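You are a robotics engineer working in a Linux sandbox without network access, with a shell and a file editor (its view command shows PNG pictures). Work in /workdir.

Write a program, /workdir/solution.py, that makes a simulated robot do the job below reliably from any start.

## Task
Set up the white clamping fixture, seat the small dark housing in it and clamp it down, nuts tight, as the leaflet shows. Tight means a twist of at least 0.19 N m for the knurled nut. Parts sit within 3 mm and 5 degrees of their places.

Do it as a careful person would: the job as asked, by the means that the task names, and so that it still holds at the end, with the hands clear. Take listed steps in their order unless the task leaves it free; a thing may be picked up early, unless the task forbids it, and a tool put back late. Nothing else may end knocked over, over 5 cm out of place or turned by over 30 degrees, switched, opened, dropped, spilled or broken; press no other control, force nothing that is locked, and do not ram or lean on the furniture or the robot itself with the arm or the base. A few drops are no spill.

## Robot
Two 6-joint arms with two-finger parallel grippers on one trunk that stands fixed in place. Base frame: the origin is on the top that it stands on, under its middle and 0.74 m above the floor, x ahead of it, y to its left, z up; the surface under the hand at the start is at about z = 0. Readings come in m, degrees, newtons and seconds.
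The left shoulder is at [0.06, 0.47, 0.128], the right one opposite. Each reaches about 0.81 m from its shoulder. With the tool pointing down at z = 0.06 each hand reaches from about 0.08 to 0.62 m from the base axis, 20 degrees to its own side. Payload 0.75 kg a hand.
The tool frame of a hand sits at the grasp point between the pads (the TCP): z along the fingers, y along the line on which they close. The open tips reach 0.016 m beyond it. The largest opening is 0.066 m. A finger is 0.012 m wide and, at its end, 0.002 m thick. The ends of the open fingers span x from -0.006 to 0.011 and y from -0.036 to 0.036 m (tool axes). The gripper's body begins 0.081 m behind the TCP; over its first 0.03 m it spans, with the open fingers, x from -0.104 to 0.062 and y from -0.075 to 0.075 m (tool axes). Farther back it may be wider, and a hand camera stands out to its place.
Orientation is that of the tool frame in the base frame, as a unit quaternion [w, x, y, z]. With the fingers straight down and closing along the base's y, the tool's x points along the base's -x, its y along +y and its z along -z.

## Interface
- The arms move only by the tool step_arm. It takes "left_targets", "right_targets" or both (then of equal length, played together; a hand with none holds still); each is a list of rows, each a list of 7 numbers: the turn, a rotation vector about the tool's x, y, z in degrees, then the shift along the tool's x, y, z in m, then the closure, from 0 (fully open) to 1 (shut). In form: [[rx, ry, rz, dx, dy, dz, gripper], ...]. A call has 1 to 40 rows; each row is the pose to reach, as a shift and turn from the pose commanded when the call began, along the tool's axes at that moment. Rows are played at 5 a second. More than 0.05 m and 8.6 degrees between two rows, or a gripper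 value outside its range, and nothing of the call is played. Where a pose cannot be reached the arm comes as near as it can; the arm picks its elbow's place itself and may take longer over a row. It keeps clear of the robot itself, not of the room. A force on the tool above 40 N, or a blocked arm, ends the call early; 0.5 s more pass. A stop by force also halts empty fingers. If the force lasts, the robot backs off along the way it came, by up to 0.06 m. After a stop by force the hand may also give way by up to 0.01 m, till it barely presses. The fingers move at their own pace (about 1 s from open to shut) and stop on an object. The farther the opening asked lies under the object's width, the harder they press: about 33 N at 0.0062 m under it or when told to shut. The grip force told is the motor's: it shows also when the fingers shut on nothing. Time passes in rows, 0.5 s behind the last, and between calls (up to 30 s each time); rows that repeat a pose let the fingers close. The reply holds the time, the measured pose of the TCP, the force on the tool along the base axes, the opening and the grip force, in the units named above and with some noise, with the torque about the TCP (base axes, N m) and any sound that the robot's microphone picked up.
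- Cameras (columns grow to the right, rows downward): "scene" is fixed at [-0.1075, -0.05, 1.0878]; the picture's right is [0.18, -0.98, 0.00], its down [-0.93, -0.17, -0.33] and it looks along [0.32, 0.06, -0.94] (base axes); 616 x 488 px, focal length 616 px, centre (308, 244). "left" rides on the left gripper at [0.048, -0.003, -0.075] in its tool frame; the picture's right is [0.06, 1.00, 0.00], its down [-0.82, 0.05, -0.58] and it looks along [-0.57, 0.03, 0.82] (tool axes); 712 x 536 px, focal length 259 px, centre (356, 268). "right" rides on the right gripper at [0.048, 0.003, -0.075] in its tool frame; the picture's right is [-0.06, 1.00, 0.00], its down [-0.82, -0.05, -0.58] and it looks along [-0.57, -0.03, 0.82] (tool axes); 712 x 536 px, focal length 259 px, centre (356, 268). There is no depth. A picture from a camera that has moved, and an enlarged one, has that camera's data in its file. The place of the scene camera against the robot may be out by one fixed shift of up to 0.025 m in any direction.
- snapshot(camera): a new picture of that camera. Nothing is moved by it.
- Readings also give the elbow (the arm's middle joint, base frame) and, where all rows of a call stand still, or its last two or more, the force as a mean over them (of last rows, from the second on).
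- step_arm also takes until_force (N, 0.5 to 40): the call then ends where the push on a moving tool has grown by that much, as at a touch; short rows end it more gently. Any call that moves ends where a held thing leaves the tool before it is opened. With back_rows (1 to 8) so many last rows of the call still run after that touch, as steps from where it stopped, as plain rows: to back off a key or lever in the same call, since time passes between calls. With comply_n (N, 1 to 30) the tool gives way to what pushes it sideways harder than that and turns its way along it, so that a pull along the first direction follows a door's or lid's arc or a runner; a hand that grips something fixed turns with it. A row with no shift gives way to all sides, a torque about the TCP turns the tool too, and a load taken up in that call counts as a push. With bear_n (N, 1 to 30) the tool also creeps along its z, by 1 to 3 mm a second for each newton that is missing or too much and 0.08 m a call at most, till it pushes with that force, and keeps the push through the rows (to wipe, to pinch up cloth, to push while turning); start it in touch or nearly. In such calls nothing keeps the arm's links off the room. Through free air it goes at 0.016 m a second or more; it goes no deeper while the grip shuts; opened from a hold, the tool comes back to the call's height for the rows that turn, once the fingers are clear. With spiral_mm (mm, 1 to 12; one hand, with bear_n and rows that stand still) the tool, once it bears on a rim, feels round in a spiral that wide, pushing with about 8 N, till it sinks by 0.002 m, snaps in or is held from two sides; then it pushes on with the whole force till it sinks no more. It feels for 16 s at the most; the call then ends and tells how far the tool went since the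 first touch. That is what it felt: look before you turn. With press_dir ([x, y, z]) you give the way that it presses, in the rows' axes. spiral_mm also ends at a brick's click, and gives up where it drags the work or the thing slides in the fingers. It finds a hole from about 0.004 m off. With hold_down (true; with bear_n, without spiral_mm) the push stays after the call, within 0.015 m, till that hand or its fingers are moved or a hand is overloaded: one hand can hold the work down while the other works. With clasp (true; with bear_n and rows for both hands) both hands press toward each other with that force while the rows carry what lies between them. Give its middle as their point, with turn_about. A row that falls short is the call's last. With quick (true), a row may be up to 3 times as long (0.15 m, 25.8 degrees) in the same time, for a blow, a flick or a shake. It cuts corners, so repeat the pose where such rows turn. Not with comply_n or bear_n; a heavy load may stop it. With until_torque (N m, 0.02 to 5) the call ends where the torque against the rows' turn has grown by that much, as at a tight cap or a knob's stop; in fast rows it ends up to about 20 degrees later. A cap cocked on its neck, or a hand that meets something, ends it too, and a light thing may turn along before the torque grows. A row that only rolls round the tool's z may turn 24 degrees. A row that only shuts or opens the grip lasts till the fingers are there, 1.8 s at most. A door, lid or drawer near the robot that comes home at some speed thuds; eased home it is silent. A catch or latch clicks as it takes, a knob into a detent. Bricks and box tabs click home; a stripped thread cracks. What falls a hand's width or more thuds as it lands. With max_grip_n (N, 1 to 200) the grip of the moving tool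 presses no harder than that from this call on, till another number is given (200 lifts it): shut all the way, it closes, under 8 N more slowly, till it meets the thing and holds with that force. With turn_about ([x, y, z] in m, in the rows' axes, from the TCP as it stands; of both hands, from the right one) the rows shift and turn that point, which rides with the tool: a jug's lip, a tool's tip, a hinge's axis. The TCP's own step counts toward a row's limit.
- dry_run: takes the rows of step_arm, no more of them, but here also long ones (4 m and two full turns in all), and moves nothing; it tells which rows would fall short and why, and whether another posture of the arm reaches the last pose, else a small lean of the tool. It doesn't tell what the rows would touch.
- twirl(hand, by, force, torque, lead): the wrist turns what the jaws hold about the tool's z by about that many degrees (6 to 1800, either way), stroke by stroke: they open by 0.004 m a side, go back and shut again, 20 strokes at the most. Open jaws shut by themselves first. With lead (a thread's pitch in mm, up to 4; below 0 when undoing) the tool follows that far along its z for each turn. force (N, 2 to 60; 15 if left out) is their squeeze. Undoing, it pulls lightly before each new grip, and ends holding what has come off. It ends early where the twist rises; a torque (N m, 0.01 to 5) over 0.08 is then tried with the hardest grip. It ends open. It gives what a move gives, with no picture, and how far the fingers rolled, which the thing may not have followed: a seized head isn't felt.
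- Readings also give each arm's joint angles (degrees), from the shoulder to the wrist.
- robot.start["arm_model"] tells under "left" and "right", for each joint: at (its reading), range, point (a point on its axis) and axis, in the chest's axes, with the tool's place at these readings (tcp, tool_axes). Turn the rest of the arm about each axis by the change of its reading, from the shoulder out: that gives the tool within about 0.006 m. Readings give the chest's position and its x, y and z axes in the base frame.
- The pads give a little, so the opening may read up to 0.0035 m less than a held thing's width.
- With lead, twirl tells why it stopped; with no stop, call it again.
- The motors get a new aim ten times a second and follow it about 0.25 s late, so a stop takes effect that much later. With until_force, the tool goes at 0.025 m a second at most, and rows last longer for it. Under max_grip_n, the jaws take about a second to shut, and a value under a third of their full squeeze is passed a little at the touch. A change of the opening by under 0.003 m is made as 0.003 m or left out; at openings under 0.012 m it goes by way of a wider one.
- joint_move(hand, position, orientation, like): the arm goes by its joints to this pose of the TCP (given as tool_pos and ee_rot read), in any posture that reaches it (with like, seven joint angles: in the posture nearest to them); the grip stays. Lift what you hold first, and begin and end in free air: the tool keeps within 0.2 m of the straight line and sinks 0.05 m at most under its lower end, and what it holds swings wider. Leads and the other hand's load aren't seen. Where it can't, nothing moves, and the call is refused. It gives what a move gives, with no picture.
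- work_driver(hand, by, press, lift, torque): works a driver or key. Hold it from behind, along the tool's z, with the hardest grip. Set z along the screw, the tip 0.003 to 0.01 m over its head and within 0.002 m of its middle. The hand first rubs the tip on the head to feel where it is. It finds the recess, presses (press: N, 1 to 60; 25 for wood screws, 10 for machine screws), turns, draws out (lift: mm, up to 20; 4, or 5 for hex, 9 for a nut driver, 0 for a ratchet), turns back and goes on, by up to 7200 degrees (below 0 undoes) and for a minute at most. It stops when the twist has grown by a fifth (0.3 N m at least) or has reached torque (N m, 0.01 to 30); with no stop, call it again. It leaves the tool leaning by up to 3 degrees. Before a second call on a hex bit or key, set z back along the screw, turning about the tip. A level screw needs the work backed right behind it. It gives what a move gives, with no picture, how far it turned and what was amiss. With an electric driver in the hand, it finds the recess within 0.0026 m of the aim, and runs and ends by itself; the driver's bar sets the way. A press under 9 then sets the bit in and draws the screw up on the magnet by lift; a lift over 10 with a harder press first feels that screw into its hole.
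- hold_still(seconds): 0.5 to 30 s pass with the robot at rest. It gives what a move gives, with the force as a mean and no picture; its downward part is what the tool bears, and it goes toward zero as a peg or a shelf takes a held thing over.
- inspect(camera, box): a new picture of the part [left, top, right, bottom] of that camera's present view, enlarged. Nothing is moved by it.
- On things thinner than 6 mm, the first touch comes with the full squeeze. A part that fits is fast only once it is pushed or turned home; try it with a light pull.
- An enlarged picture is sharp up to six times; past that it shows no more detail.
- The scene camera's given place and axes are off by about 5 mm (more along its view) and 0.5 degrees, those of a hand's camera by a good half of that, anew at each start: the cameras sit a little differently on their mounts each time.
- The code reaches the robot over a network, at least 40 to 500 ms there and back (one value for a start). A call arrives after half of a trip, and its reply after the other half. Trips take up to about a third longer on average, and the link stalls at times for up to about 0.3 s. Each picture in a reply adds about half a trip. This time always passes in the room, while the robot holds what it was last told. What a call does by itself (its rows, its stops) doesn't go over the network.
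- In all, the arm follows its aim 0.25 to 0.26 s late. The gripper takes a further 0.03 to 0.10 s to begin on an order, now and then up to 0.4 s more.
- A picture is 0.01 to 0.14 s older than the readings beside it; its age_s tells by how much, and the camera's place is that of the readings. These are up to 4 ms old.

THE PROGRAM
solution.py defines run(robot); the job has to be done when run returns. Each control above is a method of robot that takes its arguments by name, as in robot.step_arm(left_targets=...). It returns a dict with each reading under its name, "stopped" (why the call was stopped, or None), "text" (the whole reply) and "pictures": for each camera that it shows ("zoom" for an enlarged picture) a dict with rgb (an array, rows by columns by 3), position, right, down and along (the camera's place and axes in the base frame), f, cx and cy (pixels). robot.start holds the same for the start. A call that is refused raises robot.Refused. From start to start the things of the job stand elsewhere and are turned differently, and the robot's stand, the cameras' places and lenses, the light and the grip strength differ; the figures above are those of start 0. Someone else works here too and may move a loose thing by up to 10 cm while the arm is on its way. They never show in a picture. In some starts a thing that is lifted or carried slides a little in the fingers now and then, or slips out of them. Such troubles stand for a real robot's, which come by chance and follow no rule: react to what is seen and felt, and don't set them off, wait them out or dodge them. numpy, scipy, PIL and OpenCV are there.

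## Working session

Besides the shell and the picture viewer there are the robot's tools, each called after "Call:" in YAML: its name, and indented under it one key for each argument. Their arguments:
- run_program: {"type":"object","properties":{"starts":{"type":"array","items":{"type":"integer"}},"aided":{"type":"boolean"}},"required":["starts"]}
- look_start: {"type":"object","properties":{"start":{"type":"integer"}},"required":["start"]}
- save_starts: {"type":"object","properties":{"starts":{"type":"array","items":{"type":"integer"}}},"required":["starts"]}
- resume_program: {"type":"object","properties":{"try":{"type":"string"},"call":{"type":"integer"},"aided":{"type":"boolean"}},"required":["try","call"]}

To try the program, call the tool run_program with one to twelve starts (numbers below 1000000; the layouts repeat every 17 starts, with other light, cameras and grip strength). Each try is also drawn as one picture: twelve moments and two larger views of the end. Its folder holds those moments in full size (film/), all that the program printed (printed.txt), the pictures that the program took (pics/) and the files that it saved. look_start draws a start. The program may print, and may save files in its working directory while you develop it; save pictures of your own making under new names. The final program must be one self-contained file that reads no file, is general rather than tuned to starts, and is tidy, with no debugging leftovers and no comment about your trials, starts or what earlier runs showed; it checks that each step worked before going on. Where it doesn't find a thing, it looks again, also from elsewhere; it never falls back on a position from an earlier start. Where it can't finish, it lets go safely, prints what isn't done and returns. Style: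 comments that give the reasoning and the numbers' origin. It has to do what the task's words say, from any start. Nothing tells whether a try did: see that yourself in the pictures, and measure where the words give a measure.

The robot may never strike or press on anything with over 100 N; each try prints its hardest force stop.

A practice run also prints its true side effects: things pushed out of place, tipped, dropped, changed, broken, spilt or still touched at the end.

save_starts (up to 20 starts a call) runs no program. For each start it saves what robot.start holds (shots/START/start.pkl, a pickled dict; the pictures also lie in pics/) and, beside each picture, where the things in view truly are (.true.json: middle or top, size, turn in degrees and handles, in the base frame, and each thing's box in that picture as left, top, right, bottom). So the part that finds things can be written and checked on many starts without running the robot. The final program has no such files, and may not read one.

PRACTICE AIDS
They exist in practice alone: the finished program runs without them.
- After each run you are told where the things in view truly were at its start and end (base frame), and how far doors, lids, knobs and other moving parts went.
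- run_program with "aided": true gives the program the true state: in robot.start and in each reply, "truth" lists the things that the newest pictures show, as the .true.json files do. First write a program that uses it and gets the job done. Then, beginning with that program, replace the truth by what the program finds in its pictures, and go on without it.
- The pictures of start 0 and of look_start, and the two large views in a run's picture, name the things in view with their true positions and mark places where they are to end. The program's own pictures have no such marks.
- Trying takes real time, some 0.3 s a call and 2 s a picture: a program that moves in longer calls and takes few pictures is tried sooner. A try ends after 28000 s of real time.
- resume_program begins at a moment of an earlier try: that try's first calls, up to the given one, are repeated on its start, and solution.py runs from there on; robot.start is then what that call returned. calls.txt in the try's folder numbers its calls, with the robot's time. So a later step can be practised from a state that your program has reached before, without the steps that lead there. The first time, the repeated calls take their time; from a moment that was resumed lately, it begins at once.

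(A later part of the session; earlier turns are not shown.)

```bash
cd /workdir; cat src/b_fit.py src/c_things.py
```

```text
# ---------------------------------------------------------------- shapes and their fit to pictures

class Shape:
    """A rigid thing in its own frame, given in mm.

    solids: (corners of a convex piece, contrast). rims: (closed line, side it is seen from, contrast).
    Contrast says how the edge looks from inside to outside: BRIGHT, DARK, ANY or the thing's own
    COLOUR; an UNSEEN solid only hides and blocks.
    """
    BRIGHT, DARK, ANY, COLOUR, UNSEEN = range(5)

    def __init__(self, solids, rims=(), colour=None):
        self.solids = [(corners * MM, contrast) for corners, contrast in solids]
        self.rims = [(line * MM, np.array(side, float), contrast) for line, side, contrast in rims]
        self.faces = [np.unique(ConvexHull(corners).equations.round(7), axis=0) for corners, _ in self.solids]
        self.corners = np.vstack([corners for corners, _ in self.solids])
        self.colour = colour

    def skin(self):
        """Points all over the surface, some 6 mm apart."""
        points = []
        for corners, _ in self.solids:
            for triangle in corners[ConvexHull(corners).simplices]:
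                n = 1 + int(length(triangle - np.roll(triangle, 1, 0)).max() / (4 * MM))
                points.append(np.array([(i, j, n - i - j) for i in range(n + 1) for j in range(n + 1 - i)]) @ triangle / n)
        points = np.vstack(points)
        return points[np.unique(np.rint(points / (6 * MM)), axis=0, return_index=True)[1]]

    def hides(self, points, eye, margin=-0.3 * MM):
        """Which lines of sight from the points to the eye (own frame) pass through a solid."""
        hidden = np.zeros(len(points), bool)
        way = eye - points
        for faces in self.faces:
            slope = way @ faces[:, :3].T
            with np.errstate(divide='ignore', invalid='ignore'):
                reach = (margin - points @ faces[:, :3].T - faces[:, 3]) / slope
            hidden |= np.where(slope < 0, reach, 0).max(1) < np.where(slope >= 0, reach, 1).min(1, initial=1)
        return hidden

    def outlines(self, view, T):
        """The closed lines that the camera can see: number, points, pixels and contrast."""
        for number, (corners, contrast) in enumerate(self.solids):
            pixels, depth = view.project(apply(T, corners))
            if contrast != Shape.UNSEEN and depth.min() > 0.01:
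                order = cv2.convexHull(pixels.astype(np.float32), returnPoints=False)[:, 0]
                yield number, corners[order], pixels[order], contrast
        eye = apply(inverse(T), view.eye)
        for number, (line, side, contrast) in enumerate(self.rims, len(self.solids)):
            pixels, depth = view.project(apply(T, line))
            if depth.min() > 0.01 and (eye - line[0]) @ side > 0:
                way = 1 if cv2.contourArea(pixels.astype(np.float32), oriented=True) > 0 else -1
                yield number, line[::way], pixels[::way], contrast

    def edge_points(self, view, T, spacing):
        """Visible points on the edges: place (own frame), pixel, outward normal in the picture, contrast, line's number."""
        found = [(np.zeros((0, 3)), np.zeros((0, 2)), np.zeros((0, 2), int))]
        for number, line, pixels, contrast in self.outlines(view, T):
            sides = np.roll(pixels, -1, 0) - pixels
            lengths = np.linalg.norm(sides, axis=1) + 1e-9
            run = np.r_[0, np.cumsum(lengths)]
            count = int(np.clip(run[-1] / spacing, 12, 1500))
            at = (np.arange(count) + 0.5) * run[-1] / count
            k = np.searchsorted(run, at) - 1
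            share = ((at - run[k]) / lengths[k])[:, None]
            found.append((line[k] + share * (np.roll(line, -1, 0) - line)[k],
                          np.c_[sides[k, 1], -sides[k, 0]] / lengths[k, None], np.tile((contrast, number), (count, 1))))
        points, normals, labels = map(np.concatenate, zip(*found))
        pixels, _ = view.project(apply(T, points))
        keep = view.shows(pixels)
        keep[keep] = ~self.hides(points[keep], apply(inverse(T), view.eye))
        return points[keep], pixels[keep], normals[keep], *labels[keep].T

    def silhouette(self, view, T):
        mask = np.zeros(view.size[::-1], np.uint8)
        for corners, _ in self.solids:
            pixels, depth = view.project(apply(T, corners))
            if (depth > 0.01).sum() >= 3:
                hull = cv2.convexHull(np.clip(pixels[depth > 0.01], -1e4, 1e4).astype(np.float32))
                cv2.fillConvexPoly(mask, np.round(hull * 16).astype(np.int32), 1, shift=4)
        return mask


class View:
    """A picture with the pose of its camera (x right, y down, z along the view)."""

    # Each colour as a test on log(red / green) and log(blue / green), counted from the mat's own values,
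    # which cancels the camera's colour cast. Above zero is that colour.
    COLOURS = {'blue': lambda r, b: b - 0.45,
               'amber': lambda r, b: np.minimum(-b - 0.25, r),
               'red': lambda r, b: np.minimum(r - 0.85, b + 0.4),
               'mat': lambda r, b: 3 * (0.14 - np.hypot(r, b))}

    def __init__(self, picture, T, mat=(0, 0)):
        self.mat = mat
        self.rgb = np.asarray(picture['rgb'])
        self.smooth = cv2.GaussianBlur(self.rgb.astype(np.float32), (0, 0), 0.6)
        self.size = self.rgb.shape[1::-1]
        self.f = picture['f']
        self.centre = np.array([picture['cx'], picture['cy']]) - 0.5  # arrays count from a pixel's middle
        self.T = T
        self.blind = np.zeros(self.rgb.shape[:2], np.uint8)
        self.colours = {}

    @property
    def eye(self):
        return self.T[:3, 3]

    def chroma(self):
        logs = np.log(self.smooth + 4)  # the 4 keeps the grain of black areas from looking coloured
        return logs[..., 0] - logs[..., 1] - self.mat[0], logs[..., 2] - logs[..., 1] - self.mat[1]

    def colour(self, name):
        """From 0 to 1, how surely each pixel has this colour."""
        if name not in self.colours:
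            self.colours[name] = np.clip(0.5 + 3 * self.COLOURS[name](*self.chroma()), 0, 1).astype(np.float32)
        return self.colours[name]

    def project(self, points):
        local = (np.atleast_2d(points) - self.eye) @ self.T[:3, :3]
        return self.centre + self.f * local[:, :2] / np.maximum(local[:, 2:], 1e-3), local[:, 2]

    def pixels_for(self, sizes, point):
        """How many pixels these sizes (mm) take up at a point; at least two."""
        return np.maximum(2, np.rint(np.array(sizes) * MM * self.f / max(self.project(point)[1][0], 0.03))).astype(int)

    def window(self, point, width):
        """The box to enlarge so that this width round a point is seen; the pictures stay sharp up to six times."""
        (middle,), (depth,) = self.project(point)
        half = np.array(self.size) / 2 * np.clip(width * self.f / max(depth, 0.03) / self.size[1], 1 / 6, 1)
        middle = np.clip(middle, half, self.size - half)
        return [*(middle - half), *(middle + half)]

    def on_level(self, pixels, z):
        """Where the lines of sight through the pixels meet the level z."""
        flat = (np.atleast_2d(pixels) - self.centre) / self.f
        rays = np.c_[flat, np.ones(len(flat))] @ self.T[:3, :3].T
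        return self.eye + rays * (z - self.eye[2]) / np.minimum(rays[:, 2:], -1e-3)

    def shows(self, pixels):
        inside = np.all((pixels > 3) & (pixels < np.array(self.size) - 4), axis=1)
        column, row = np.round(pixels[inside]).astype(int).T
        inside[inside] = self.blind[row, column] == 0
        return inside

    def ignore(self, shape, T, margin=3):
        self.blind |= cv2.dilate(shape.silhouette(self, T), np.ones((2 * int(margin) + 1,) * 2, np.uint8))

    def find_edges(self, pixels, normals, contrasts, colour, reach):
        """For each point, the offset along its normal of the best fitting edge, and its quality (0 to 1)."""
        steps = np.arange(-reach - 2.5, reach + 2.51, 0.5)
        along = np.c_[-normals[:, 1], normals[:, 0]]
        lines = pixels[:, None] + steps[None, :, None] * normals[:, None]

        def profile(image):
            return sum(cv2.remap(image, (lines + k * along[:, None]).astype(np.float32), None, cv2.INTER_LINEAR,
                                 borderMode=cv2.BORDER_REPLICATE) for k in (-1, 0, 1)) / 3

        values = profile(self.smooth)
        change = values[:, 4:-2] - values[:, 2:-4]
        slope = np.linalg.norm(change, axis=2)
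        inner = slope[:, 1:-1]
        falls = change.sum(2)[:, 1:-1] < 0
        kind = contrasts[:, None]
        # A slope of 20 grey levels a pixel is well above the grain; stronger edges count little more.
        quality = inner / (inner + 10) * np.where(kind == Shape.BRIGHT, falls, np.where(kind == Shape.DARK, ~falls, 1))
        if colour:
            own = profile(self.colour(colour))
            fits = np.where(kind == Shape.COLOUR, own[:, :-8] - own[:, 8:], 1)
            quality = quality * np.clip(0.25 + 1.5 * fits, 0.1, 1)
        quality = quality * ((inner > slope[:, :-2]) & (inner >= slope[:, 2:]))
        offsets = steps[4:-4]
        best = (quality * np.exp(-0.3 * (offsets / reach) ** 2)).argmax(1)
        rows = np.arange(len(pixels))
        before, peak, after = (slope[rows, best + k] for k in range(3))
        fine = np.clip(0.5 * (before - after) / np.minimum(before - 2 * peak + after, -1e-6), -1, 1)
        return offsets[best] + 0.5 * fine, quality[rows, best]


class Fit:
    """A fitted pose, the share of the outline that the pictures confirm, and the pose's information matrix."""

    def __init__(self, T, support=0.0, points=0, information=None):
        self.T, self.support, self.points, self.information = T, support, points, information


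def fit_shape(shape, view, guess, spread, reaches, expected=None):
    """Moves the shape till its edges lie on those of the picture.

    spread: how far turn (rad) and shift (m) may differ from the expected pose, axis by axis, or a covariance.
    reaches: how many pixels to search to either side, round by round.
    By the light, a chamfer shows as part of a thing or of its surroundings. So each closed line may also swell
    or shrink by some 0.3 mm, which would otherwise be taken for a change of distance.
    """
    T = guess
    expected = guess if expected is None else expected
    spread = np.asarray(spread, float)
    swell = np.zeros(len(shape.solids) + len(shape.rims))
    stiffness = np.eye(6 + len(swell)) / (0.1 * MM) ** 2
    stiffness[:6, :6] = np.linalg.inv(spread) if spread.ndim == 2 else np.diag(spread ** -2.0)
    for reach in reaches:
        points, pixels, normals, contrasts, lines = shape.edge_points(view, T, 4)
        if len(points) < 10:
            return Fit(T)
        points = apply(T, points)
        local = (points - view.eye) @ view.T[:3, :3]
        scale = view.f / local[:, 2:]
        pull = np.c_[normals, -(normals * local[:, :2]).sum(1) / local[:, 2]] * scale @ view.T[:3, :3].T
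        J = np.c_[np.cross(points - T[:3, 3], pull), pull, np.eye(len(swell))[lines] * scale]
        offsets, quality = view.find_edges(pixels + normals * scale * swell[lines, None], normals, contrasts, shape.colour, reach)
        back, change = np.r_[difference(expected, T), -swell], np.zeros(J.shape[1])
        for k in range(7):
            weight = quality ** 2 / (1 + ((offsets - J @ change) / max(reach * 0.7 ** k, reach / 4, 0.6)) ** 2) ** 2
            # Neighbouring points share their errors, so each counts as a measurement good to about a pixel.
            information = J.T @ (J * weight[:, None])
            change = np.linalg.solve(information + stiffness, J.T @ (weight * offsets) + stiffness @ back)
        T, swell = nudged(T, change[:6]), np.clip(swell + change[6:], -0.5 * MM, 0.5 * MM)
    confirmed = (quality > 0.3) & (np.abs(offsets - J @ change) < max(1.0, reach / 2))
    shared = information[:6, 6:] @ np.linalg.solve((information + stiffness)[6:, 6:], information[6:, :6])
    return Fit(T, confirmed.mean(), len(offsets), information[:6, :6] - shared)


# ---------------------------------------------------------------- the things of the job
# All sizes are in mm and were measured in enlarged pictures of the parts. A part's frame sits in the
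# middle of its underside, with x along its length; the fixture's sits on the bench between the studs.

STUDS = [(x, y) for y in (78, -78) for x in (29, -29)]
STUD_TOP, PLATE_TOP, BLOCK_TOP = 173, 20, 89
CUP_HOLE = (-8, -8.3)
NOSE = (5.5, -8.2)
TIP = np.array([3.5, 0, 16]) * MM  # midway between the fingertips, in the tool's frame


def fixture_shape():
    solids = [(slab(70, 175, 8, (0, PLATE_TOP - 0.6), (0, -49)), Shape.UNSEEN)]
    solids += [(lathe([(3.5, PLATE_TOP), (3.5, PLATE_TOP + 3)], bolt, 12), Shape.DARK)
               for bolt in itertools.product((-58, 58), (-212, 114))]
    solids += [(box((-40, 40), (y - 9, y + 9), (PLATE_TOP, BLOCK_TOP)), Shape.ANY) for y in (-78, 78)]
    for stud in STUDS:
        solids += [(lathe([(3.8, BLOCK_TOP), (3.8, 155.5)], stud, 16), Shape.ANY),
                   (lathe([(4, 155), (4, 170.5), (3, STUD_TOP)], stud, 16), Shape.ANY)]
    return Shape(solids, [(rounded_box(70, 175, 8, PLATE_TOP, (0, -49)), Z, Shape.BRIGHT),
                          (ring(10.1, PLATE_TOP - 0.6, CUP_HOLE), Z, Shape.DARK),
                          (ring(20.8, PLATE_TOP - 0.6, (-5.3, -168.6)), Z, Shape.DARK)])


def strap_shape(thickness, colour, *extra):
    """A 78 x 14 mm strap with two stud holes; seen from either face."""
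    holes = [(ring(4.9, z, (x, 0)), side, Shape.ANY) for x in (-29, 29) for z, side in ((thickness, Z), (0, -Z))]
    return Shape([(slab(38.75, 6.75, 2, (0, thickness)), Shape.COLOUR), *extra], holes, colour)


def saddle_shape():
    horn = np.array([(x, y, z) for x, z in ((0, 6), (18, 24), (21, 24), (21, 6)) for y in (-7, 7)], float)
    return strap_shape(6, 'blue', (horn, Shape.COLOUR), (horn * (-1, 1, 1), Shape.COLOUR))


FLANGE = np.array([(-21.5, 50.8), (-5.5, 50.8), (1.5, 49.2), (36.5, 32.6), (40.3, 29), (45.2, 18.5), (46.3, 13),
                   (46.3, -14), (44.8, -19.5), (40, -29.5), (36.8, -32.3), (2, -50), (-3, -51), (-21, -51),
                   (-25.5, -49.7), (-44.2, -30.5), (-49.3, -18.5), (-50.7, -12), (-50.7, 11), (-49.2, 17.5),
                   (-42.8, 32), (-39.8, 36), (-26.5, 49)])
OPENING = np.array([(-18, 43), (-6, 43), (-1.5, 41.8), (31.5, 26.3), (34.3, 23.5), (37.3, 16.8), (38.2, 12),
                    (38.2, -12.5), (37.2, -17), (34.6, -23), (32, -25.5), (0, -42), (-4, -43.1), (-18.5, -43.1),
                    (-22, -42), (-37, -26), (-41.6, -17), (-42.8, -11), (-42.8, 11), (-41.8, 15.5), (-36.5, 27),
                    (-34, 30.3), (-22, 41.8)])


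def housing_shape():
    """Black on the whole, so only the bright machined flange and its two lugs count as edges."""
    long_lug = np.array([(-50.7, -7.5), (-60, -7.3), (-70, -3.3), (-72.2, 0), (-70, 3.2), (-60, 7.1), (-50.7, 7.4)])
    short_lug = np.array([(46.3, 7.5), (55.7, 7.4), (61.6, 5.3), (63.6, 0), (61.6, -5.1), (55.7, -7.1), (46.3, -7.4)])
    outline = np.vstack([FLANGE[:7], short_lug, FLANGE[7:18], long_lug, FLANGE[18:]])
    bowl = np.vstack([at_level(FLANGE, 119.6), at_level(0.95 * FLANGE, 85), ring(24, 45, NOSE, 12)])
    tubes = lathe([(19, -84), (19, 84)], n=12)[:, [2, 1, 0]] + (0, 0, 100)
    solids = [bowl, tubes, lathe([(20, 0), (22, 45)], NOSE, 12)]
    return Shape([(solid, Shape.UNSEEN) for solid in solids],
                 [(at_level(outline, 120), Z, Shape.BRIGHT), (at_level(OPENING, 120), Z, Shape.DARK)])


def finger_shape(gap):
    """Both fingers in the tool frame: a wedge that thins to the tip, and the bow at its root."""
    wedge = np.array([(8.5, 0, 16), (-1.5, 0, 16), (8.5, 1.5, 16), (-1.5, 1.5, 16),
                      (21.7, 4.3, -41), (22.5, 17.6, -40), (-18.9, 2.5, -58), (-18.9, 22, -58)])
    bow = np.array([(x, y, z) for x, z in ((22, -41), (27.5, -46), (28.5, -53), (26, -80), (-20, -80), (-20, -56))
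                    for y in (2.5, 28)])
    return Shape([((solid + (0, gap / MM / 2, 0)) * (1, side, 1), contrast)
                  for solid, contrast in ((wedge, Shape.DARK), (bow, Shape.UNSEEN)) for side in (1, -1)])


class Kind:
    """A kind of part.

    width: across the grip. tips: height of the fingertips over its underside. symmetry: how many turns about
    its upright axis look alike. sure: the share of its outline that a picture has to confirm.
    """

    def __init__(self, name, count, shape, width, tips, symmetry, sure):
        self.name, self.count, self.shape, self.sure = name, count, shape, sure
        self.width, self.tips = width * MM, tips * MM
        self.gap = min(self.width + (22 if symmetry == 1 else 14) * MM, 0.066)  # of the fingers on their way down
        self.size = 2 * length(shape.corners[:, :2]).max()
        self.height = shape.corners[:, 2].max()
        self.round = symmetry > 2
        self.turns = pose(rot(Z, np.arange(symmetry) * 2 * np.pi / symmetry))


ROUND = 24  # a round part is tried in steps of 15 degrees
CUP = Kind('locating cup', 1, Shape([(lathe([(26.8, 10), (26.8, 28.6)]), Shape.UNSEEN), (lathe([(9.8, 0), (9.8, 10)]), Shape.UNSEEN)],
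                                    [(ring(26.6, 29), Z, Shape.ANY), (ring(22.2, 29), Z, Shape.ANY)]), 54, 16, ROUND, 0.6)
PAD = Kind('nose pad', 1, Shape([(lathe([(19.5, 0), (19.5, 3)]), Shape.COLOUR)], [(ring(5.7, 3), Z, Shape.ANY)], 'red'), 39, 0, ROUND, 0.4)
PACKING = Kind('packing piece', 2, strap_shape(6, 'amber'), 14, 0, 2, 0.45)
SADDLE = Kind('vee saddle', 2, saddle_shape(), 14, 0, 2, 0.45)
HOUSING = Kind('housing', 1, housing_shape(), 8, 104, 1, 0.6)
BAR = Kind('clamp bar', 2, strap_shape(12, 'amber'), 14, 4.5, 2, 0.45)
WASHER = Kind('thick washer', 4, Shape([(lathe([(11, 0), (11, 4.5), (10.5, 5)]), Shape.UNSEEN)],
                                       [(ring(10.6, 5), Z, Shape.ANY), (ring(4.7, 4.9), Z, Shape.ANY)]), 22, 0, ROUND, 0.8)
NUT = Kind('knurled nut', 4, Shape([(lathe([(12.5, 4), (12.5, 18.3), (12, 19)]), Shape.ANY), (lathe([(9, 0), (9, 4)]), Shape.UNSEEN)],
                                   [(ring(12, 19), Z, Shape.ANY), (ring(4.6, 18.8), Z, Shape.ANY)]), 25.5, 3, ROUND, 0.62)
KINDS = CUP, PAD, PACKING, SADDLE, HOUSING, BAR, WASHER, NUT
STRAPS = PACKING, SADDLE, BAR

FIXTURE = fixture_shape()
# What is fixed round the fixture, in its frame: the pad's rack with its pedestal, the packing pieces' rack, the
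# walls behind and to the left, and the next station with its own parts and leaflet.
NEXT_STATION = -330
STATION = Shape([(solid, Shape.UNSEEN) for solid in (
    box((45, 115), (157, 289), (0, 12)), lathe([(15, 0), (15, 22)], (80, 257), 12), box((-45, 0), (172, 262), (0, 8)),
    box((365, 500), (-1200, 1100), (0, 900)), box((-700, 500), (995, 1100), (0, 900)),
    box((-48, 72), (-390, -335), (0, 65)), box((-150, 60), (-1200, -420), (0, 60)), box((60, 160), (-1200, -435), (0, 130)),
    np.array([(x, y, z) for x, z in ((140, 0), (290, 270), (365, 0)) for y in (-1200, -455)], float))])
# The leaflet is an A3 board that leans back by 30 degrees on a stand; its frame sits in the middle of its foot.
LEAFLET = Shape([(np.array([(x + back, y, z) for x, z in ((0, 5), (150, 265)) for back in (0, 2) for y in (-212, 212)], float),
                  Shape.BRIGHT), (np.array([(x, y, z) for x, z in ((4, 0), (154, 260), (200, 0)) for y in (-205, 205)], float),
                                  Shape.UNSEEN)])
# The robot's own pole, which leans back, and the feet of its arms, in the base frame.
STAND = Shape([(solid, Shape.UNSEEN) for solid in (
    lathe([(44, 0), (44, 12), (28, 40)], n=12), np.vstack([ring(20, 0, n=12), ring(20, 600, (-180, 0), 12)]),
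    *[lathe(profile, (60, y), 12) for y in (-470, 470) for profile in ([(108, 0), (108, 15)], [(72, 0), (72, 150)])])])


class Part:
    """One part and where it is. held: its pose in the tool's frame while it is carried."""

    def __init__(self, kind, T, score=1.0):
        self.kind, self.T, self.score = kind, T, score
        self.held = None
        self.failures = 0


class Seat:
    """Where a part belongs, in the fixture's frame.

    Heights are those of the part's underside: at the hover it is free of everything, at the entry it meets
    what guides it, and at the release the fingers let go.
    """

    def __init__(self, kind, centre, z, entry, hover=None, release=None, yaw=0):
        self.kind, self.T = kind, pose(rot(Z, yaw * DEG), np.r_[centre, z] * MM)
        self.entry = (entry - z) * MM
        self.hover = self.entry + 14 * MM if hover is None else (hover - z) * MM
        self.release = 0.5 * MM if release is None else (release - z) * MM


# In the leaflet's order. The fingers don't fit into the cup, so the pad is let go in its mouth; over a packing
# piece the hand's body would come down on the studs, so it slides the last 4 mm by itself.
SEATS = [Seat(CUP, CUP_HOLE, 11, PLATE_TOP), Seat(PAD, CUP_HOLE, 24.5, 40, release=40),
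         *[Seat(PACKING, (0, y), BLOCK_TOP, STUD_TOP, release=BLOCK_TOP + 4) for y in (78, -78)],
         *[Seat(SADDLE, (0, y), 95, STUD_TOP, release=97) for y in (78, -78)],
         Seat(HOUSING, (0.2, -2.8), 27, 39, hover=105, yaw=-90),
         *[Seat(BAR, (0, y), 143.5, STUD_TOP, release=144.5) for y in (78, -78)],
         *[Seat(WASHER, stud, 155.5, STUD_TOP, release=159) for stud in STUDS],
         *[Seat(NUT, stud, 160.5, STUD_TOP, release=169) for stud in STUDS]]
```

```bash
cd /workdir; cat src/d_arm.py src/e_room.py
```

```text
# ---------------------------------------------------------------- one arm

class Link:
    """The connection to the robot; keeps the newest readings."""

    def __init__(self, robot):
        self.robot, self.state = robot, robot.start

    def call(self, name, **arguments):
        reply = getattr(self.robot, name)(**arguments)
        if 'left_tool_pos' in reply:
            self.state = reply
        return reply

    def picture(self, camera, box=None):
        if box is None:
            return self.call('snapshot', camera=camera)['pictures'][camera]
        return self.call('inspect', camera=camera, box=[int(round(v)) for v in box])['pictures']['zoom']


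def camera_pose(picture):
    left, _, right = np.linalg.svd(np.c_[picture['right'], picture['down'], picture['along']])
    return pose(left @ right, picture['position'])


class Arm:
    """Kinematics, calibration and motion of one arm.

    Joint vectors are in rad, in the order waist, shoulder, elbow, roll, pitch, spin, with the left
    arm's mirrored joints counted like the right one's. Link sizes are those of arm_model.
    """
    UPPER = np.array([0.05955, 0, 0.3])
    FOREARM = 0.3
    HAND = 0.1997
    OPENING = 0.066
    # Calibration: joint offsets, sag of shoulder and elbow per N m, turn and shift of the camera on its mount.
    SPREAD = np.r_[[2 * DEG] * 6, 0.03 * DEG, 0.15 * DEG, [0.3 * DEG] * 3, [3 * MM] * 3]

    def __init__(self, link, side):
        self.link, self.side = link, side
        self.outward = 1 if side == 'left' else -1
        self.sign = np.array([-1, 1, 1, -1, 1, -1]) if side == 'left' else np.ones(6)
        # A little inside the joints' ranges. The elbow is straight at 11 degrees, the wrist's axes line up at
        # pitch 0, and the robot won't turn a waist more than 77 degrees toward its trunk.
        self.low = np.array([-75.5 if side == 'left' else -120, -95, 20, -100, 15, -168]) * DEG
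        self.high = np.array([120 if side == 'left' else 75.5, 68, 166, 100, 122, 168]) * DEG
        start = link.robot.start
        self.shoulder = np.round(np.array(start['arm_model'][side]['point'][1]) + start['chest position'], 3)
        self.aim = self.joints()
        self.aim_known = False
        self.closure = 0.0
        self.mount = inverse(self.chain(self.aim)[0]) @ camera_pose(start['pictures'][side])
        self.mount[:3, 3] = np.array([47.6, -2.9 * self.outward, -75.4]) * MM
        self.lens = start['pictures'][side]
        self.calibration = np.zeros(len(self.SPREAD))
        self.tips_seen = None  # the point between the fingertips, in the camera's frame
        self.bias = np.zeros(6)
        self.part = None

    # -- kinematics

    def chain(self, q):
        """Tool pose, a point on each joint's axis, and the axes."""
        waist = rot(Z, q[..., 0])
        upper = waist @ rot(Y, q[..., 1])
        fore = upper @ rot(Y, q[..., 2])
        rolled = fore @ rot(Z, q[..., 3])
        tool = rolled @ rot(Y, q[..., 4]) @ rot(Z, q[..., 5])
        elbow = self.shoulder + upper @ self.UPPER
        wrist = elbow + self.FOREARM * fore[..., 2]
        return (pose(tool, wrist + self.HAND * tool[..., 2]), [self.shoulder, self.shoulder, elbow, wrist, wrist, wrist],
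                [Z, waist[..., 1], waist[..., 1], fore[..., 2], rolled[..., 1], tool[..., 2]])

    def jacobian(self, q, point=(0, 0, 0)):
        """Turn of the tool and shift of a point on it, for each joint."""
        T, points, joint_axes = self.chain(q)
        return np.hstack([joint_axes, np.cross(joint_axes, apply(T, point) - points)]).T

    @staticmethod
    def weight(q):
        """The links' moments about shoulder and elbow, in N m."""
        at_elbow = 3.5 * np.sin(q[..., 1] + q[..., 2])
        return at_elbow + 6.2 * np.sin(q[..., 1] + 11.2 * DEG), at_elbow

    def bend(self, q, calibration):
        """What the true joints differ from the readings: fixed offsets, and sag under the links' weight."""
        sag = np.zeros_like(q)
        sag[..., 1:3] = np.stack(self.weight(q), -1) * calibration[6:8]
        return calibration[:6] + sag

    def tool(self, q=None, calibration=None):
        """The true pose of the tool at the given readings, or now."""
        q = self.joints() if q is None else q
        return self.chain(q + self.bend(q, self.calibration if calibration is None else calibration))[0]

    def camera_on_tool(self, calibration=None):
        return nudged(self.mount, (self.calibration if calibration is None else calibration)[8:])

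    def solve(self, T):
        """The readings at which the tool truly has this pose (elbow up). See ease for whether it can."""
        wrist = place(T) - self.HAND * T[..., :3, 2] - self.shoulder
        upper, crank = length(self.UPPER), np.arctan2(self.UPPER[0], self.UPPER[2])
        fold = np.arccos(np.clip((length(wrist) ** 2 - upper ** 2 - self.FOREARM ** 2) / (2 * upper * self.FOREARM), -1, 1))
        waist = np.arctan2(wrist[..., 1], wrist[..., 0])
        shoulder = (np.arctan2(length(wrist[..., :2]), wrist[..., 2]) - crank
                    - np.arctan2(self.FOREARM * np.sin(fold), upper + self.FOREARM * np.cos(fold)))
        rest = (rot(Z, waist) @ rot(Y, shoulder + fold + crank)).swapaxes(-1, -2) @ axes(T)
        q = np.stack([waist, shoulder, fold + crank, np.arctan2(rest[..., 1, 2], rest[..., 0, 2]),
                      tilt(rest), np.arctan2(rest[..., 2, 1], -rest[..., 2, 0])], -1)
        return q - self.bend(q, self.calibration)

    def ease(self, q):
        """1 or more where all joints are comfortably far from their ends, below zero where the pose is out of reach."""
        return np.minimum((q - self.low) / [5, 8, 22, 12, 12, 15], (self.high - q) / [5, 6, 12, 12, 8, 15]).min(-1) / DEG

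    def within(self, q):
        return np.clip(q, self.low - 0.5 * DEG, self.high + 0.5 * DEG)

    def straight(self, T, start=None):
        """Joint readings along the straight line to a pose, as near as the joints' ranges allow."""
        start = self.tool() if start is None else start
        move = difference(T, start)
        count = 1 + int(max(length(move[3:]) / 0.01, length(move[:3]) / (3 * DEG)))
        return self.within(self.solve(nudged(start, np.outer(np.arange(1, count + 1) / count, move))))

    @staticmethod
    def swing(start, end):
        """Joint readings along the straight line in joint space."""
        return np.linspace(start, end, 2 + int((np.abs(end - start) * [3, 3, 2, 1, 1, 0.5]).max() / (4 * DEG)))[1:]

    # -- readings

    def read(self, name):
        return self.link.state[f'{self.side}_{name}']

    def joints(self):
        """The joint readings (0.1 degree steps), refined by the finer reading of the tool's place."""
        q = np.array(self.read('joint angles'))[[0, 1, 3, 4, 5, 6]] * self.sign * DEG
        told = pose(from_quaternion(self.read('ee_rot')), self.read('tool_pos'))
        weight = 1 / np.r_[[0.04 * DEG] * 3, [0.1 * MM] * 3]
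        A = np.vstack([self.jacobian(q) * weight[:, None], np.eye(6) / (0.03 * DEG)])
        return q + np.linalg.lstsq(A, np.r_[difference(told, self.chain(q)[0]) * weight, np.zeros(6)], rcond=None)[0]

    @property
    def gap(self):
        return self.read('finger_gap')

    # -- motion

    def play(self, aims, gap=None, **options):
        """Plays joint aims, one a row, with the fingers asked to this gap, or one for each. Returns why it stopped, or None."""
        closures = np.full(len(aims), self.closure if gap is None else np.clip(1 - np.array(gap) / self.OPENING, 0, 1))
        aims = np.vstack([self.aim, aims])
        moves = difference(self.chain(aims[1:])[0], self.chain(aims[:-1])[0])
        # A row may go 0.05 m and 8.6 degrees, or 24 degrees if the wrist alone spins.
        pieces = np.where(np.diff(aims[:, :5], axis=0).any(1), np.maximum(length(moves[:, :3]) / (8 * DEG), length(moves[:, 3:]) / 0.046),
                          np.abs(np.diff(aims[:, 5])) / (23.5 * DEG)).astype(int) + 1
        aims = np.vstack([np.linspace(a, b, n + 1)[1:] for a, b, n in zip(aims, aims[1:], pieces)])
        closures = np.repeat(closures, pieces)
        for first in range(0, len(aims), 40):
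            chunk = slice(first, first + 40)
            steps = inverse(self.chain(self.aim)[0]) @ self.chain(aims[chunk])[0]
            rows = np.c_[rotvec(axes(steps)) / DEG, place(steps), closures[chunk]].round(6)
            reply = self.link.call('step_arm', **{f'{self.side}_targets': rows.tolist()}, **options)
            self.aim, self.closure = aims[chunk][-1], closures[chunk][-1]
            short = [str(text) for key, text in reply.items() if key.startswith(f'{self.side} hand')]
            if reply['stopped'] or short:
                self.lose_aim()
                return reply['stopped'] or short[0]
        return None

    def spun(self, angle):
        """The present aim with the wrist's spin at this angle."""
        return np.r_[self.aim[:5], angle]

    def lose_aim(self):
        """Rows count from the commanded pose. After a stop that pose is only known to be near the readings."""
        self.aim, self.aim_known, self.bias = self.joints(), False, np.zeros(6)

    def renew_aim(self):
        """In free air, joint_move gives the arm a commanded pose that is known exactly."""
        if not self.aim_known:
            T = self.chain(self.aim)[0]
            self.link.call('joint_move', hand=self.side, position=place(T).tolist(), orientation=to_quaternion(axes(T)))
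            self.aim_known, self.bias = True, np.zeros(6)

    def droop(self, q):
        """The part of the links' weight that the motors leave to their springs, as an angle to aim higher by."""
        at_shoulder, at_elbow = self.weight(q)
        droop = np.zeros_like(q)
        droop[..., 1], droop[..., 2] = 0.55 - 0.17 * at_shoulder - 0.16 * at_elbow, 1.19 - 0.49 * at_elbow
        return droop * DEG

    def band(self, q):
        """How far friction leaves each joint behind its aim. At waist and shoulder it grows with the arm's reach."""
        reach = length(self.chain(q)[1][3][..., :2] - self.shoulder[:2])
        return (np.array([0.16, 0.1, 0.45, 0.15, 0.13, 0.25]) + np.multiply.outer(reach, [0.3, 1.05, 0, 0, 0, 0])) * DEG

    def pace(self, path, step, turn):
        """Resamples a joint path into rows of at most this length and turn, slowing toward both ends."""
        poses = self.chain(path)[0]
        moves = difference(poses[1:], poses[:-1])
        run = np.r_[0, np.cumsum(np.maximum(length(moves[:, 3:]) / step, length(moves[:, :3]) / turn) + 1e-9)]
        speeds = np.ones(1)
        while speeds.sum() < run[-1]:
            k = np.arange(len(speeds) + 1)
            speeds = np.minimum(1, np.minimum(0.5 * (k + 1), 0.15 * 2.0 ** np.minimum(k[::-1], 5)))
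        at = np.cumsum(speeds) / speeds.sum() * run[-1]
        return np.array([np.interp(at, run, joint) for joint in path.T]).T

    def follow(self, path, step=0.035, turn=6.5 * DEG, gap=None, free=True):
        """Moves through these joint readings, each aim leading by the joint's lag. Returns why it stopped, or None.

        free: nothing is touched on the way, so what is left over at the end can be learnt from.
        """
        start = anchor = self.joints()
        rows = self.pace(np.vstack([start, path]), step, turn)
        way, travel, lead, aims = np.zeros(6), np.zeros(6), self.aim - start, []
        for q, band, droop in zip(rows, self.band(rows), self.droop(rows)):
            moving = np.abs(q - anchor) > 0.04 * DEG
            travel = np.where(moving, np.where(np.sign(q - anchor) == way, travel, 0) + np.abs(q - anchor), travel)
            way = np.where(moving, np.sign(q - anchor), way)
            anchor = np.where(moving, q, anchor)
            lead = np.where(way != 0, self.bias + droop + way * band, lead)
            aims.append(np.clip(q + lead, self.low - 1.3 * DEG, self.high + 1.3 * DEG))
        stopped = self.play(aims + aims[-1:], gap)
        if free and not stopped:
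            missed = np.clip(rows[-1] - self.joints(), -DEG, DEG)
            note('lag', side=self.side, lead=self.aim - self.joints(), held=self.part and self.part.kind.name, q=rows[-1], missed=missed, way=way, travel=travel, bias=self.bias, band=band, known=self.aim_known, step=step)  # DEV
            self.bias = self.bias + 0.6 * missed * (travel > 0.5 * DEG)
        return stopped

    def line(self, T, step=0.02, **options):
        return self.follow(self.straight(T), step, **options)

    def trim(self, T, point, tolerance):
        """Brings a point of the tool over where it is at pose T. The wrist alone does it: its friction costs least."""
        for _ in range(3):
            q = self.joints()
            error = np.r_[difference(T, self.tool(q))[2], (apply(T, point) - apply(self.tool(q), point))[:2]]
            note('trim', error=error)  # DEV
            if length(error[1:]) < tolerance and abs(error[0]) < tolerance / 0.04:
                break
            scale = np.array([0.04, 1, 1])  # a turn counts as much as it moves the end of a strap
            A = np.vstack([self.jacobian(q, point)[2:5, 3:] * scale[:, None], 0.008 * np.eye(3)])
            change = np.linalg.lstsq(A, np.r_[error * scale, 0, 0, 0], rcond=None)[0]
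            if self.follow([self.within(q + np.r_[0, 0, 0, np.clip(change, -2 * DEG, 2 * DEG)])], free=False):
                break

    def grip(self, gap):
        self.play([self.aim], gap)


# ---------------------------------------------------------------- room to move

def hand_points(gap):
    """Points on the hand's lower surfaces (tool frame), close enough that no stud slips between them."""
    def face(xs, ys, z, spacing=7):
        return box(*[np.linspace(a, b, 2 + int((b - a) / spacing)) for a, b in (xs, ys)], [z])

    body = [face((-20, 33), (-76, 76), -73), face((-20, 33), (-76, 76), -102, 30),  # the fingers' rail
            face((33, 63), (-8, 8), -75), face((63, 63), (-8, 8), -96),  # the hand camera
            face((-110, -27), (-24, 24), -103), face((-110, -110), (-24, 24), -143, 16),  # the box on the other side
            ring(36, -140, n=8), ring(40, -200, n=8)]  # the wrist
    finger = [face((-1.5 - 0.24 * up, 8.5 + 0.24 * up), (0, 1.5 + 0.29 * up), 16 - up, 9) for up in (0, 5, 12, 22, 35, 50)]
    finger = np.vstack(finger + [face((-20, 28.5), (3, 28), -46, 9)]) + (0, gap / MM / 2, 0)
    return np.vstack(body + [finger, finger * (1, -1, 1)]) * MM


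class Relief:
    """A map of how high things stand on the bench; tells how much room an arm has."""
    CELL = 2 * MM
    CORNER = np.array([-0.2, -0.8])
    SIZE = (500, 800)
    MARGINS = np.array([0, 2, 4, 6, 10, 16]) * MM

    def __init__(self, things):
        top = np.zeros(self.SIZE, np.float32)
        for shape, T in things:
            for (corners, _), faces in zip(shape.solids, shape.faces):
                corners, planes = apply(T, corners), faces @ inverse(T)
                cells = self.cells(corners)
                first, last = cells.min(0), cells.max(0) + 1
                inside = np.zeros(last - first, np.uint8)
                cv2.fillConvexPoly(inside, cv2.convexHull((cells - first)[:, ::-1].astype(np.int32)), 1)
                under = np.argwhere(inside) + first
                roofs = planes[planes[:, 2] > 0.1]
                heights = (-((self.CORNER + under * self.CELL) @ roofs[:, :2].T + roofs[:, 3]) / roofs[:, 2]).min(1)
                np.maximum.at(top, tuple(under.T), np.minimum(heights, corners[:, 2].max()))
        self.maps = [cv2.dilate(top, cv2.getStructuringElement(cv2.MORPH_ELLIPSE, (1 + 2 * round(margin / self.CELL),) * 2))
                     for margin in self.MARGINS]

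    @classmethod
    def cells(cls, points):
        return np.clip(np.rint((points[..., :2] - cls.CORNER) / cls.CELL).astype(int), 0, np.array(cls.SIZE) - 1)

    def height(self, point):
        return float(self.maps[0][tuple(self.cells(point))])

    def room(self, arm, q, gap, load=None):
        """For each posture, how far the arm and its load stay from everything (16 mm at most); -1 mm if they touch.

        The fingertips need room only to their sides: they are meant to come down to what a part lies on.
        """
        T, (shoulder, _, elbow, wrist, *_), _ = arm.chain(q + arm.bend(q, arm.calibration))
        own = hand_points(gap)
        upright = np.clip((0.01 - own[:, 2]) / 0.03, 0, 1)
        # Upper arm and forearm are some 60 mm thick; their undersides are what could touch.
        share = np.linspace(0, 1, 16)[:, None]
        links = np.concatenate([(shoulder + share * (elbow - shoulder)[:, None])[:, 8:],
                                elbow[:, None] + share * (wrist - elbow)[:, None]], 1)
        across = 0.022 * unit(np.cross(Z, wrist - shoulder))[:, None]
        points = [apply(T, own)] + [links + k * across - 0.035 * Z for k in (-1, 0, 1)]
        points = np.concatenate(points + ([apply(T, load)] if load is not None else []), 1)
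        upright = np.r_[upright, np.ones(points.shape[1] - len(own))]
        rows, columns = np.moveaxis(self.cells(points), -1, 0)
        cells, heights = rows * self.SIZE[1] + columns, points[..., 2] + (1 - upright) * 1.5 * MM
        room, clear = np.full(len(q), -MM), np.arange(len(q))
        for margin, top in zip(self.MARGINS, self.maps):
            clear = clear[(heights[clear] - margin * upright >= top.take(cells[clear])).all(1)]
            room[clear] = margin
        return room

    def route(self, arm, end):
        """A joint path to these readings: straight up, across and straight down, no higher than it has to be."""
        start = arm.joints()
        A, B = arm.tool(start), arm.tool(end)
        load = None if arm.part is None else apply(arm.part.held, arm.part.kind.shape.skin)
        gap = max(arm.gap, (1 - arm.closure) * arm.OPENING)
        wanted = self.room(arm, np.array([start, end]), gap, load)
        best = None
        for pull, rise in itertools.product((1, 0.8, 0.6), np.arange(0, 0.36, 0.03)):
            level = min(A[2, 3], B[2, 3]) + rise
            up, down = (np.vstack([q, arm.straight(raised(T, level - T[2, 3]), T)]) if level > T[2, 3] else q[None]
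                        for q, T in ((start, A), (end, B)))
            middle = arm.tool((up[-1] + down[-1]) / 2)
            middle = arm.within(arm.solve(shifted(middle, (pull - 1) * (place(middle) - arm.shoulder) * (1, 1, 0))))
            across = np.vstack([arm.swing(up[-1], middle), arm.swing(middle, down[-1])])
            path = np.vstack([up, across, down[::-1]])
            # Near its two ends the path can't have more room than the ends themselves have.
            tips = place(arm.tool(path))
            need = np.minimum(self.MARGINS[-1], np.minimum(*[room + 0.25 * np.maximum(length((tips - place(T))[:, :2]) - 0.01, 0)
                                                           for room, T in zip(wanted, (A, B))]))
            lack = (need - self.room(arm, path, gap, load)).max()
            if best is None or lack < best[0]:
                best = lack, path, self.room(arm, path, gap, load).min()
            if lack <= 3 * MM:
                break
        if best[2] < min(wanted.min(), 2 * MM):
            raise Trouble('no free way for the arm')
        return best[1]
```

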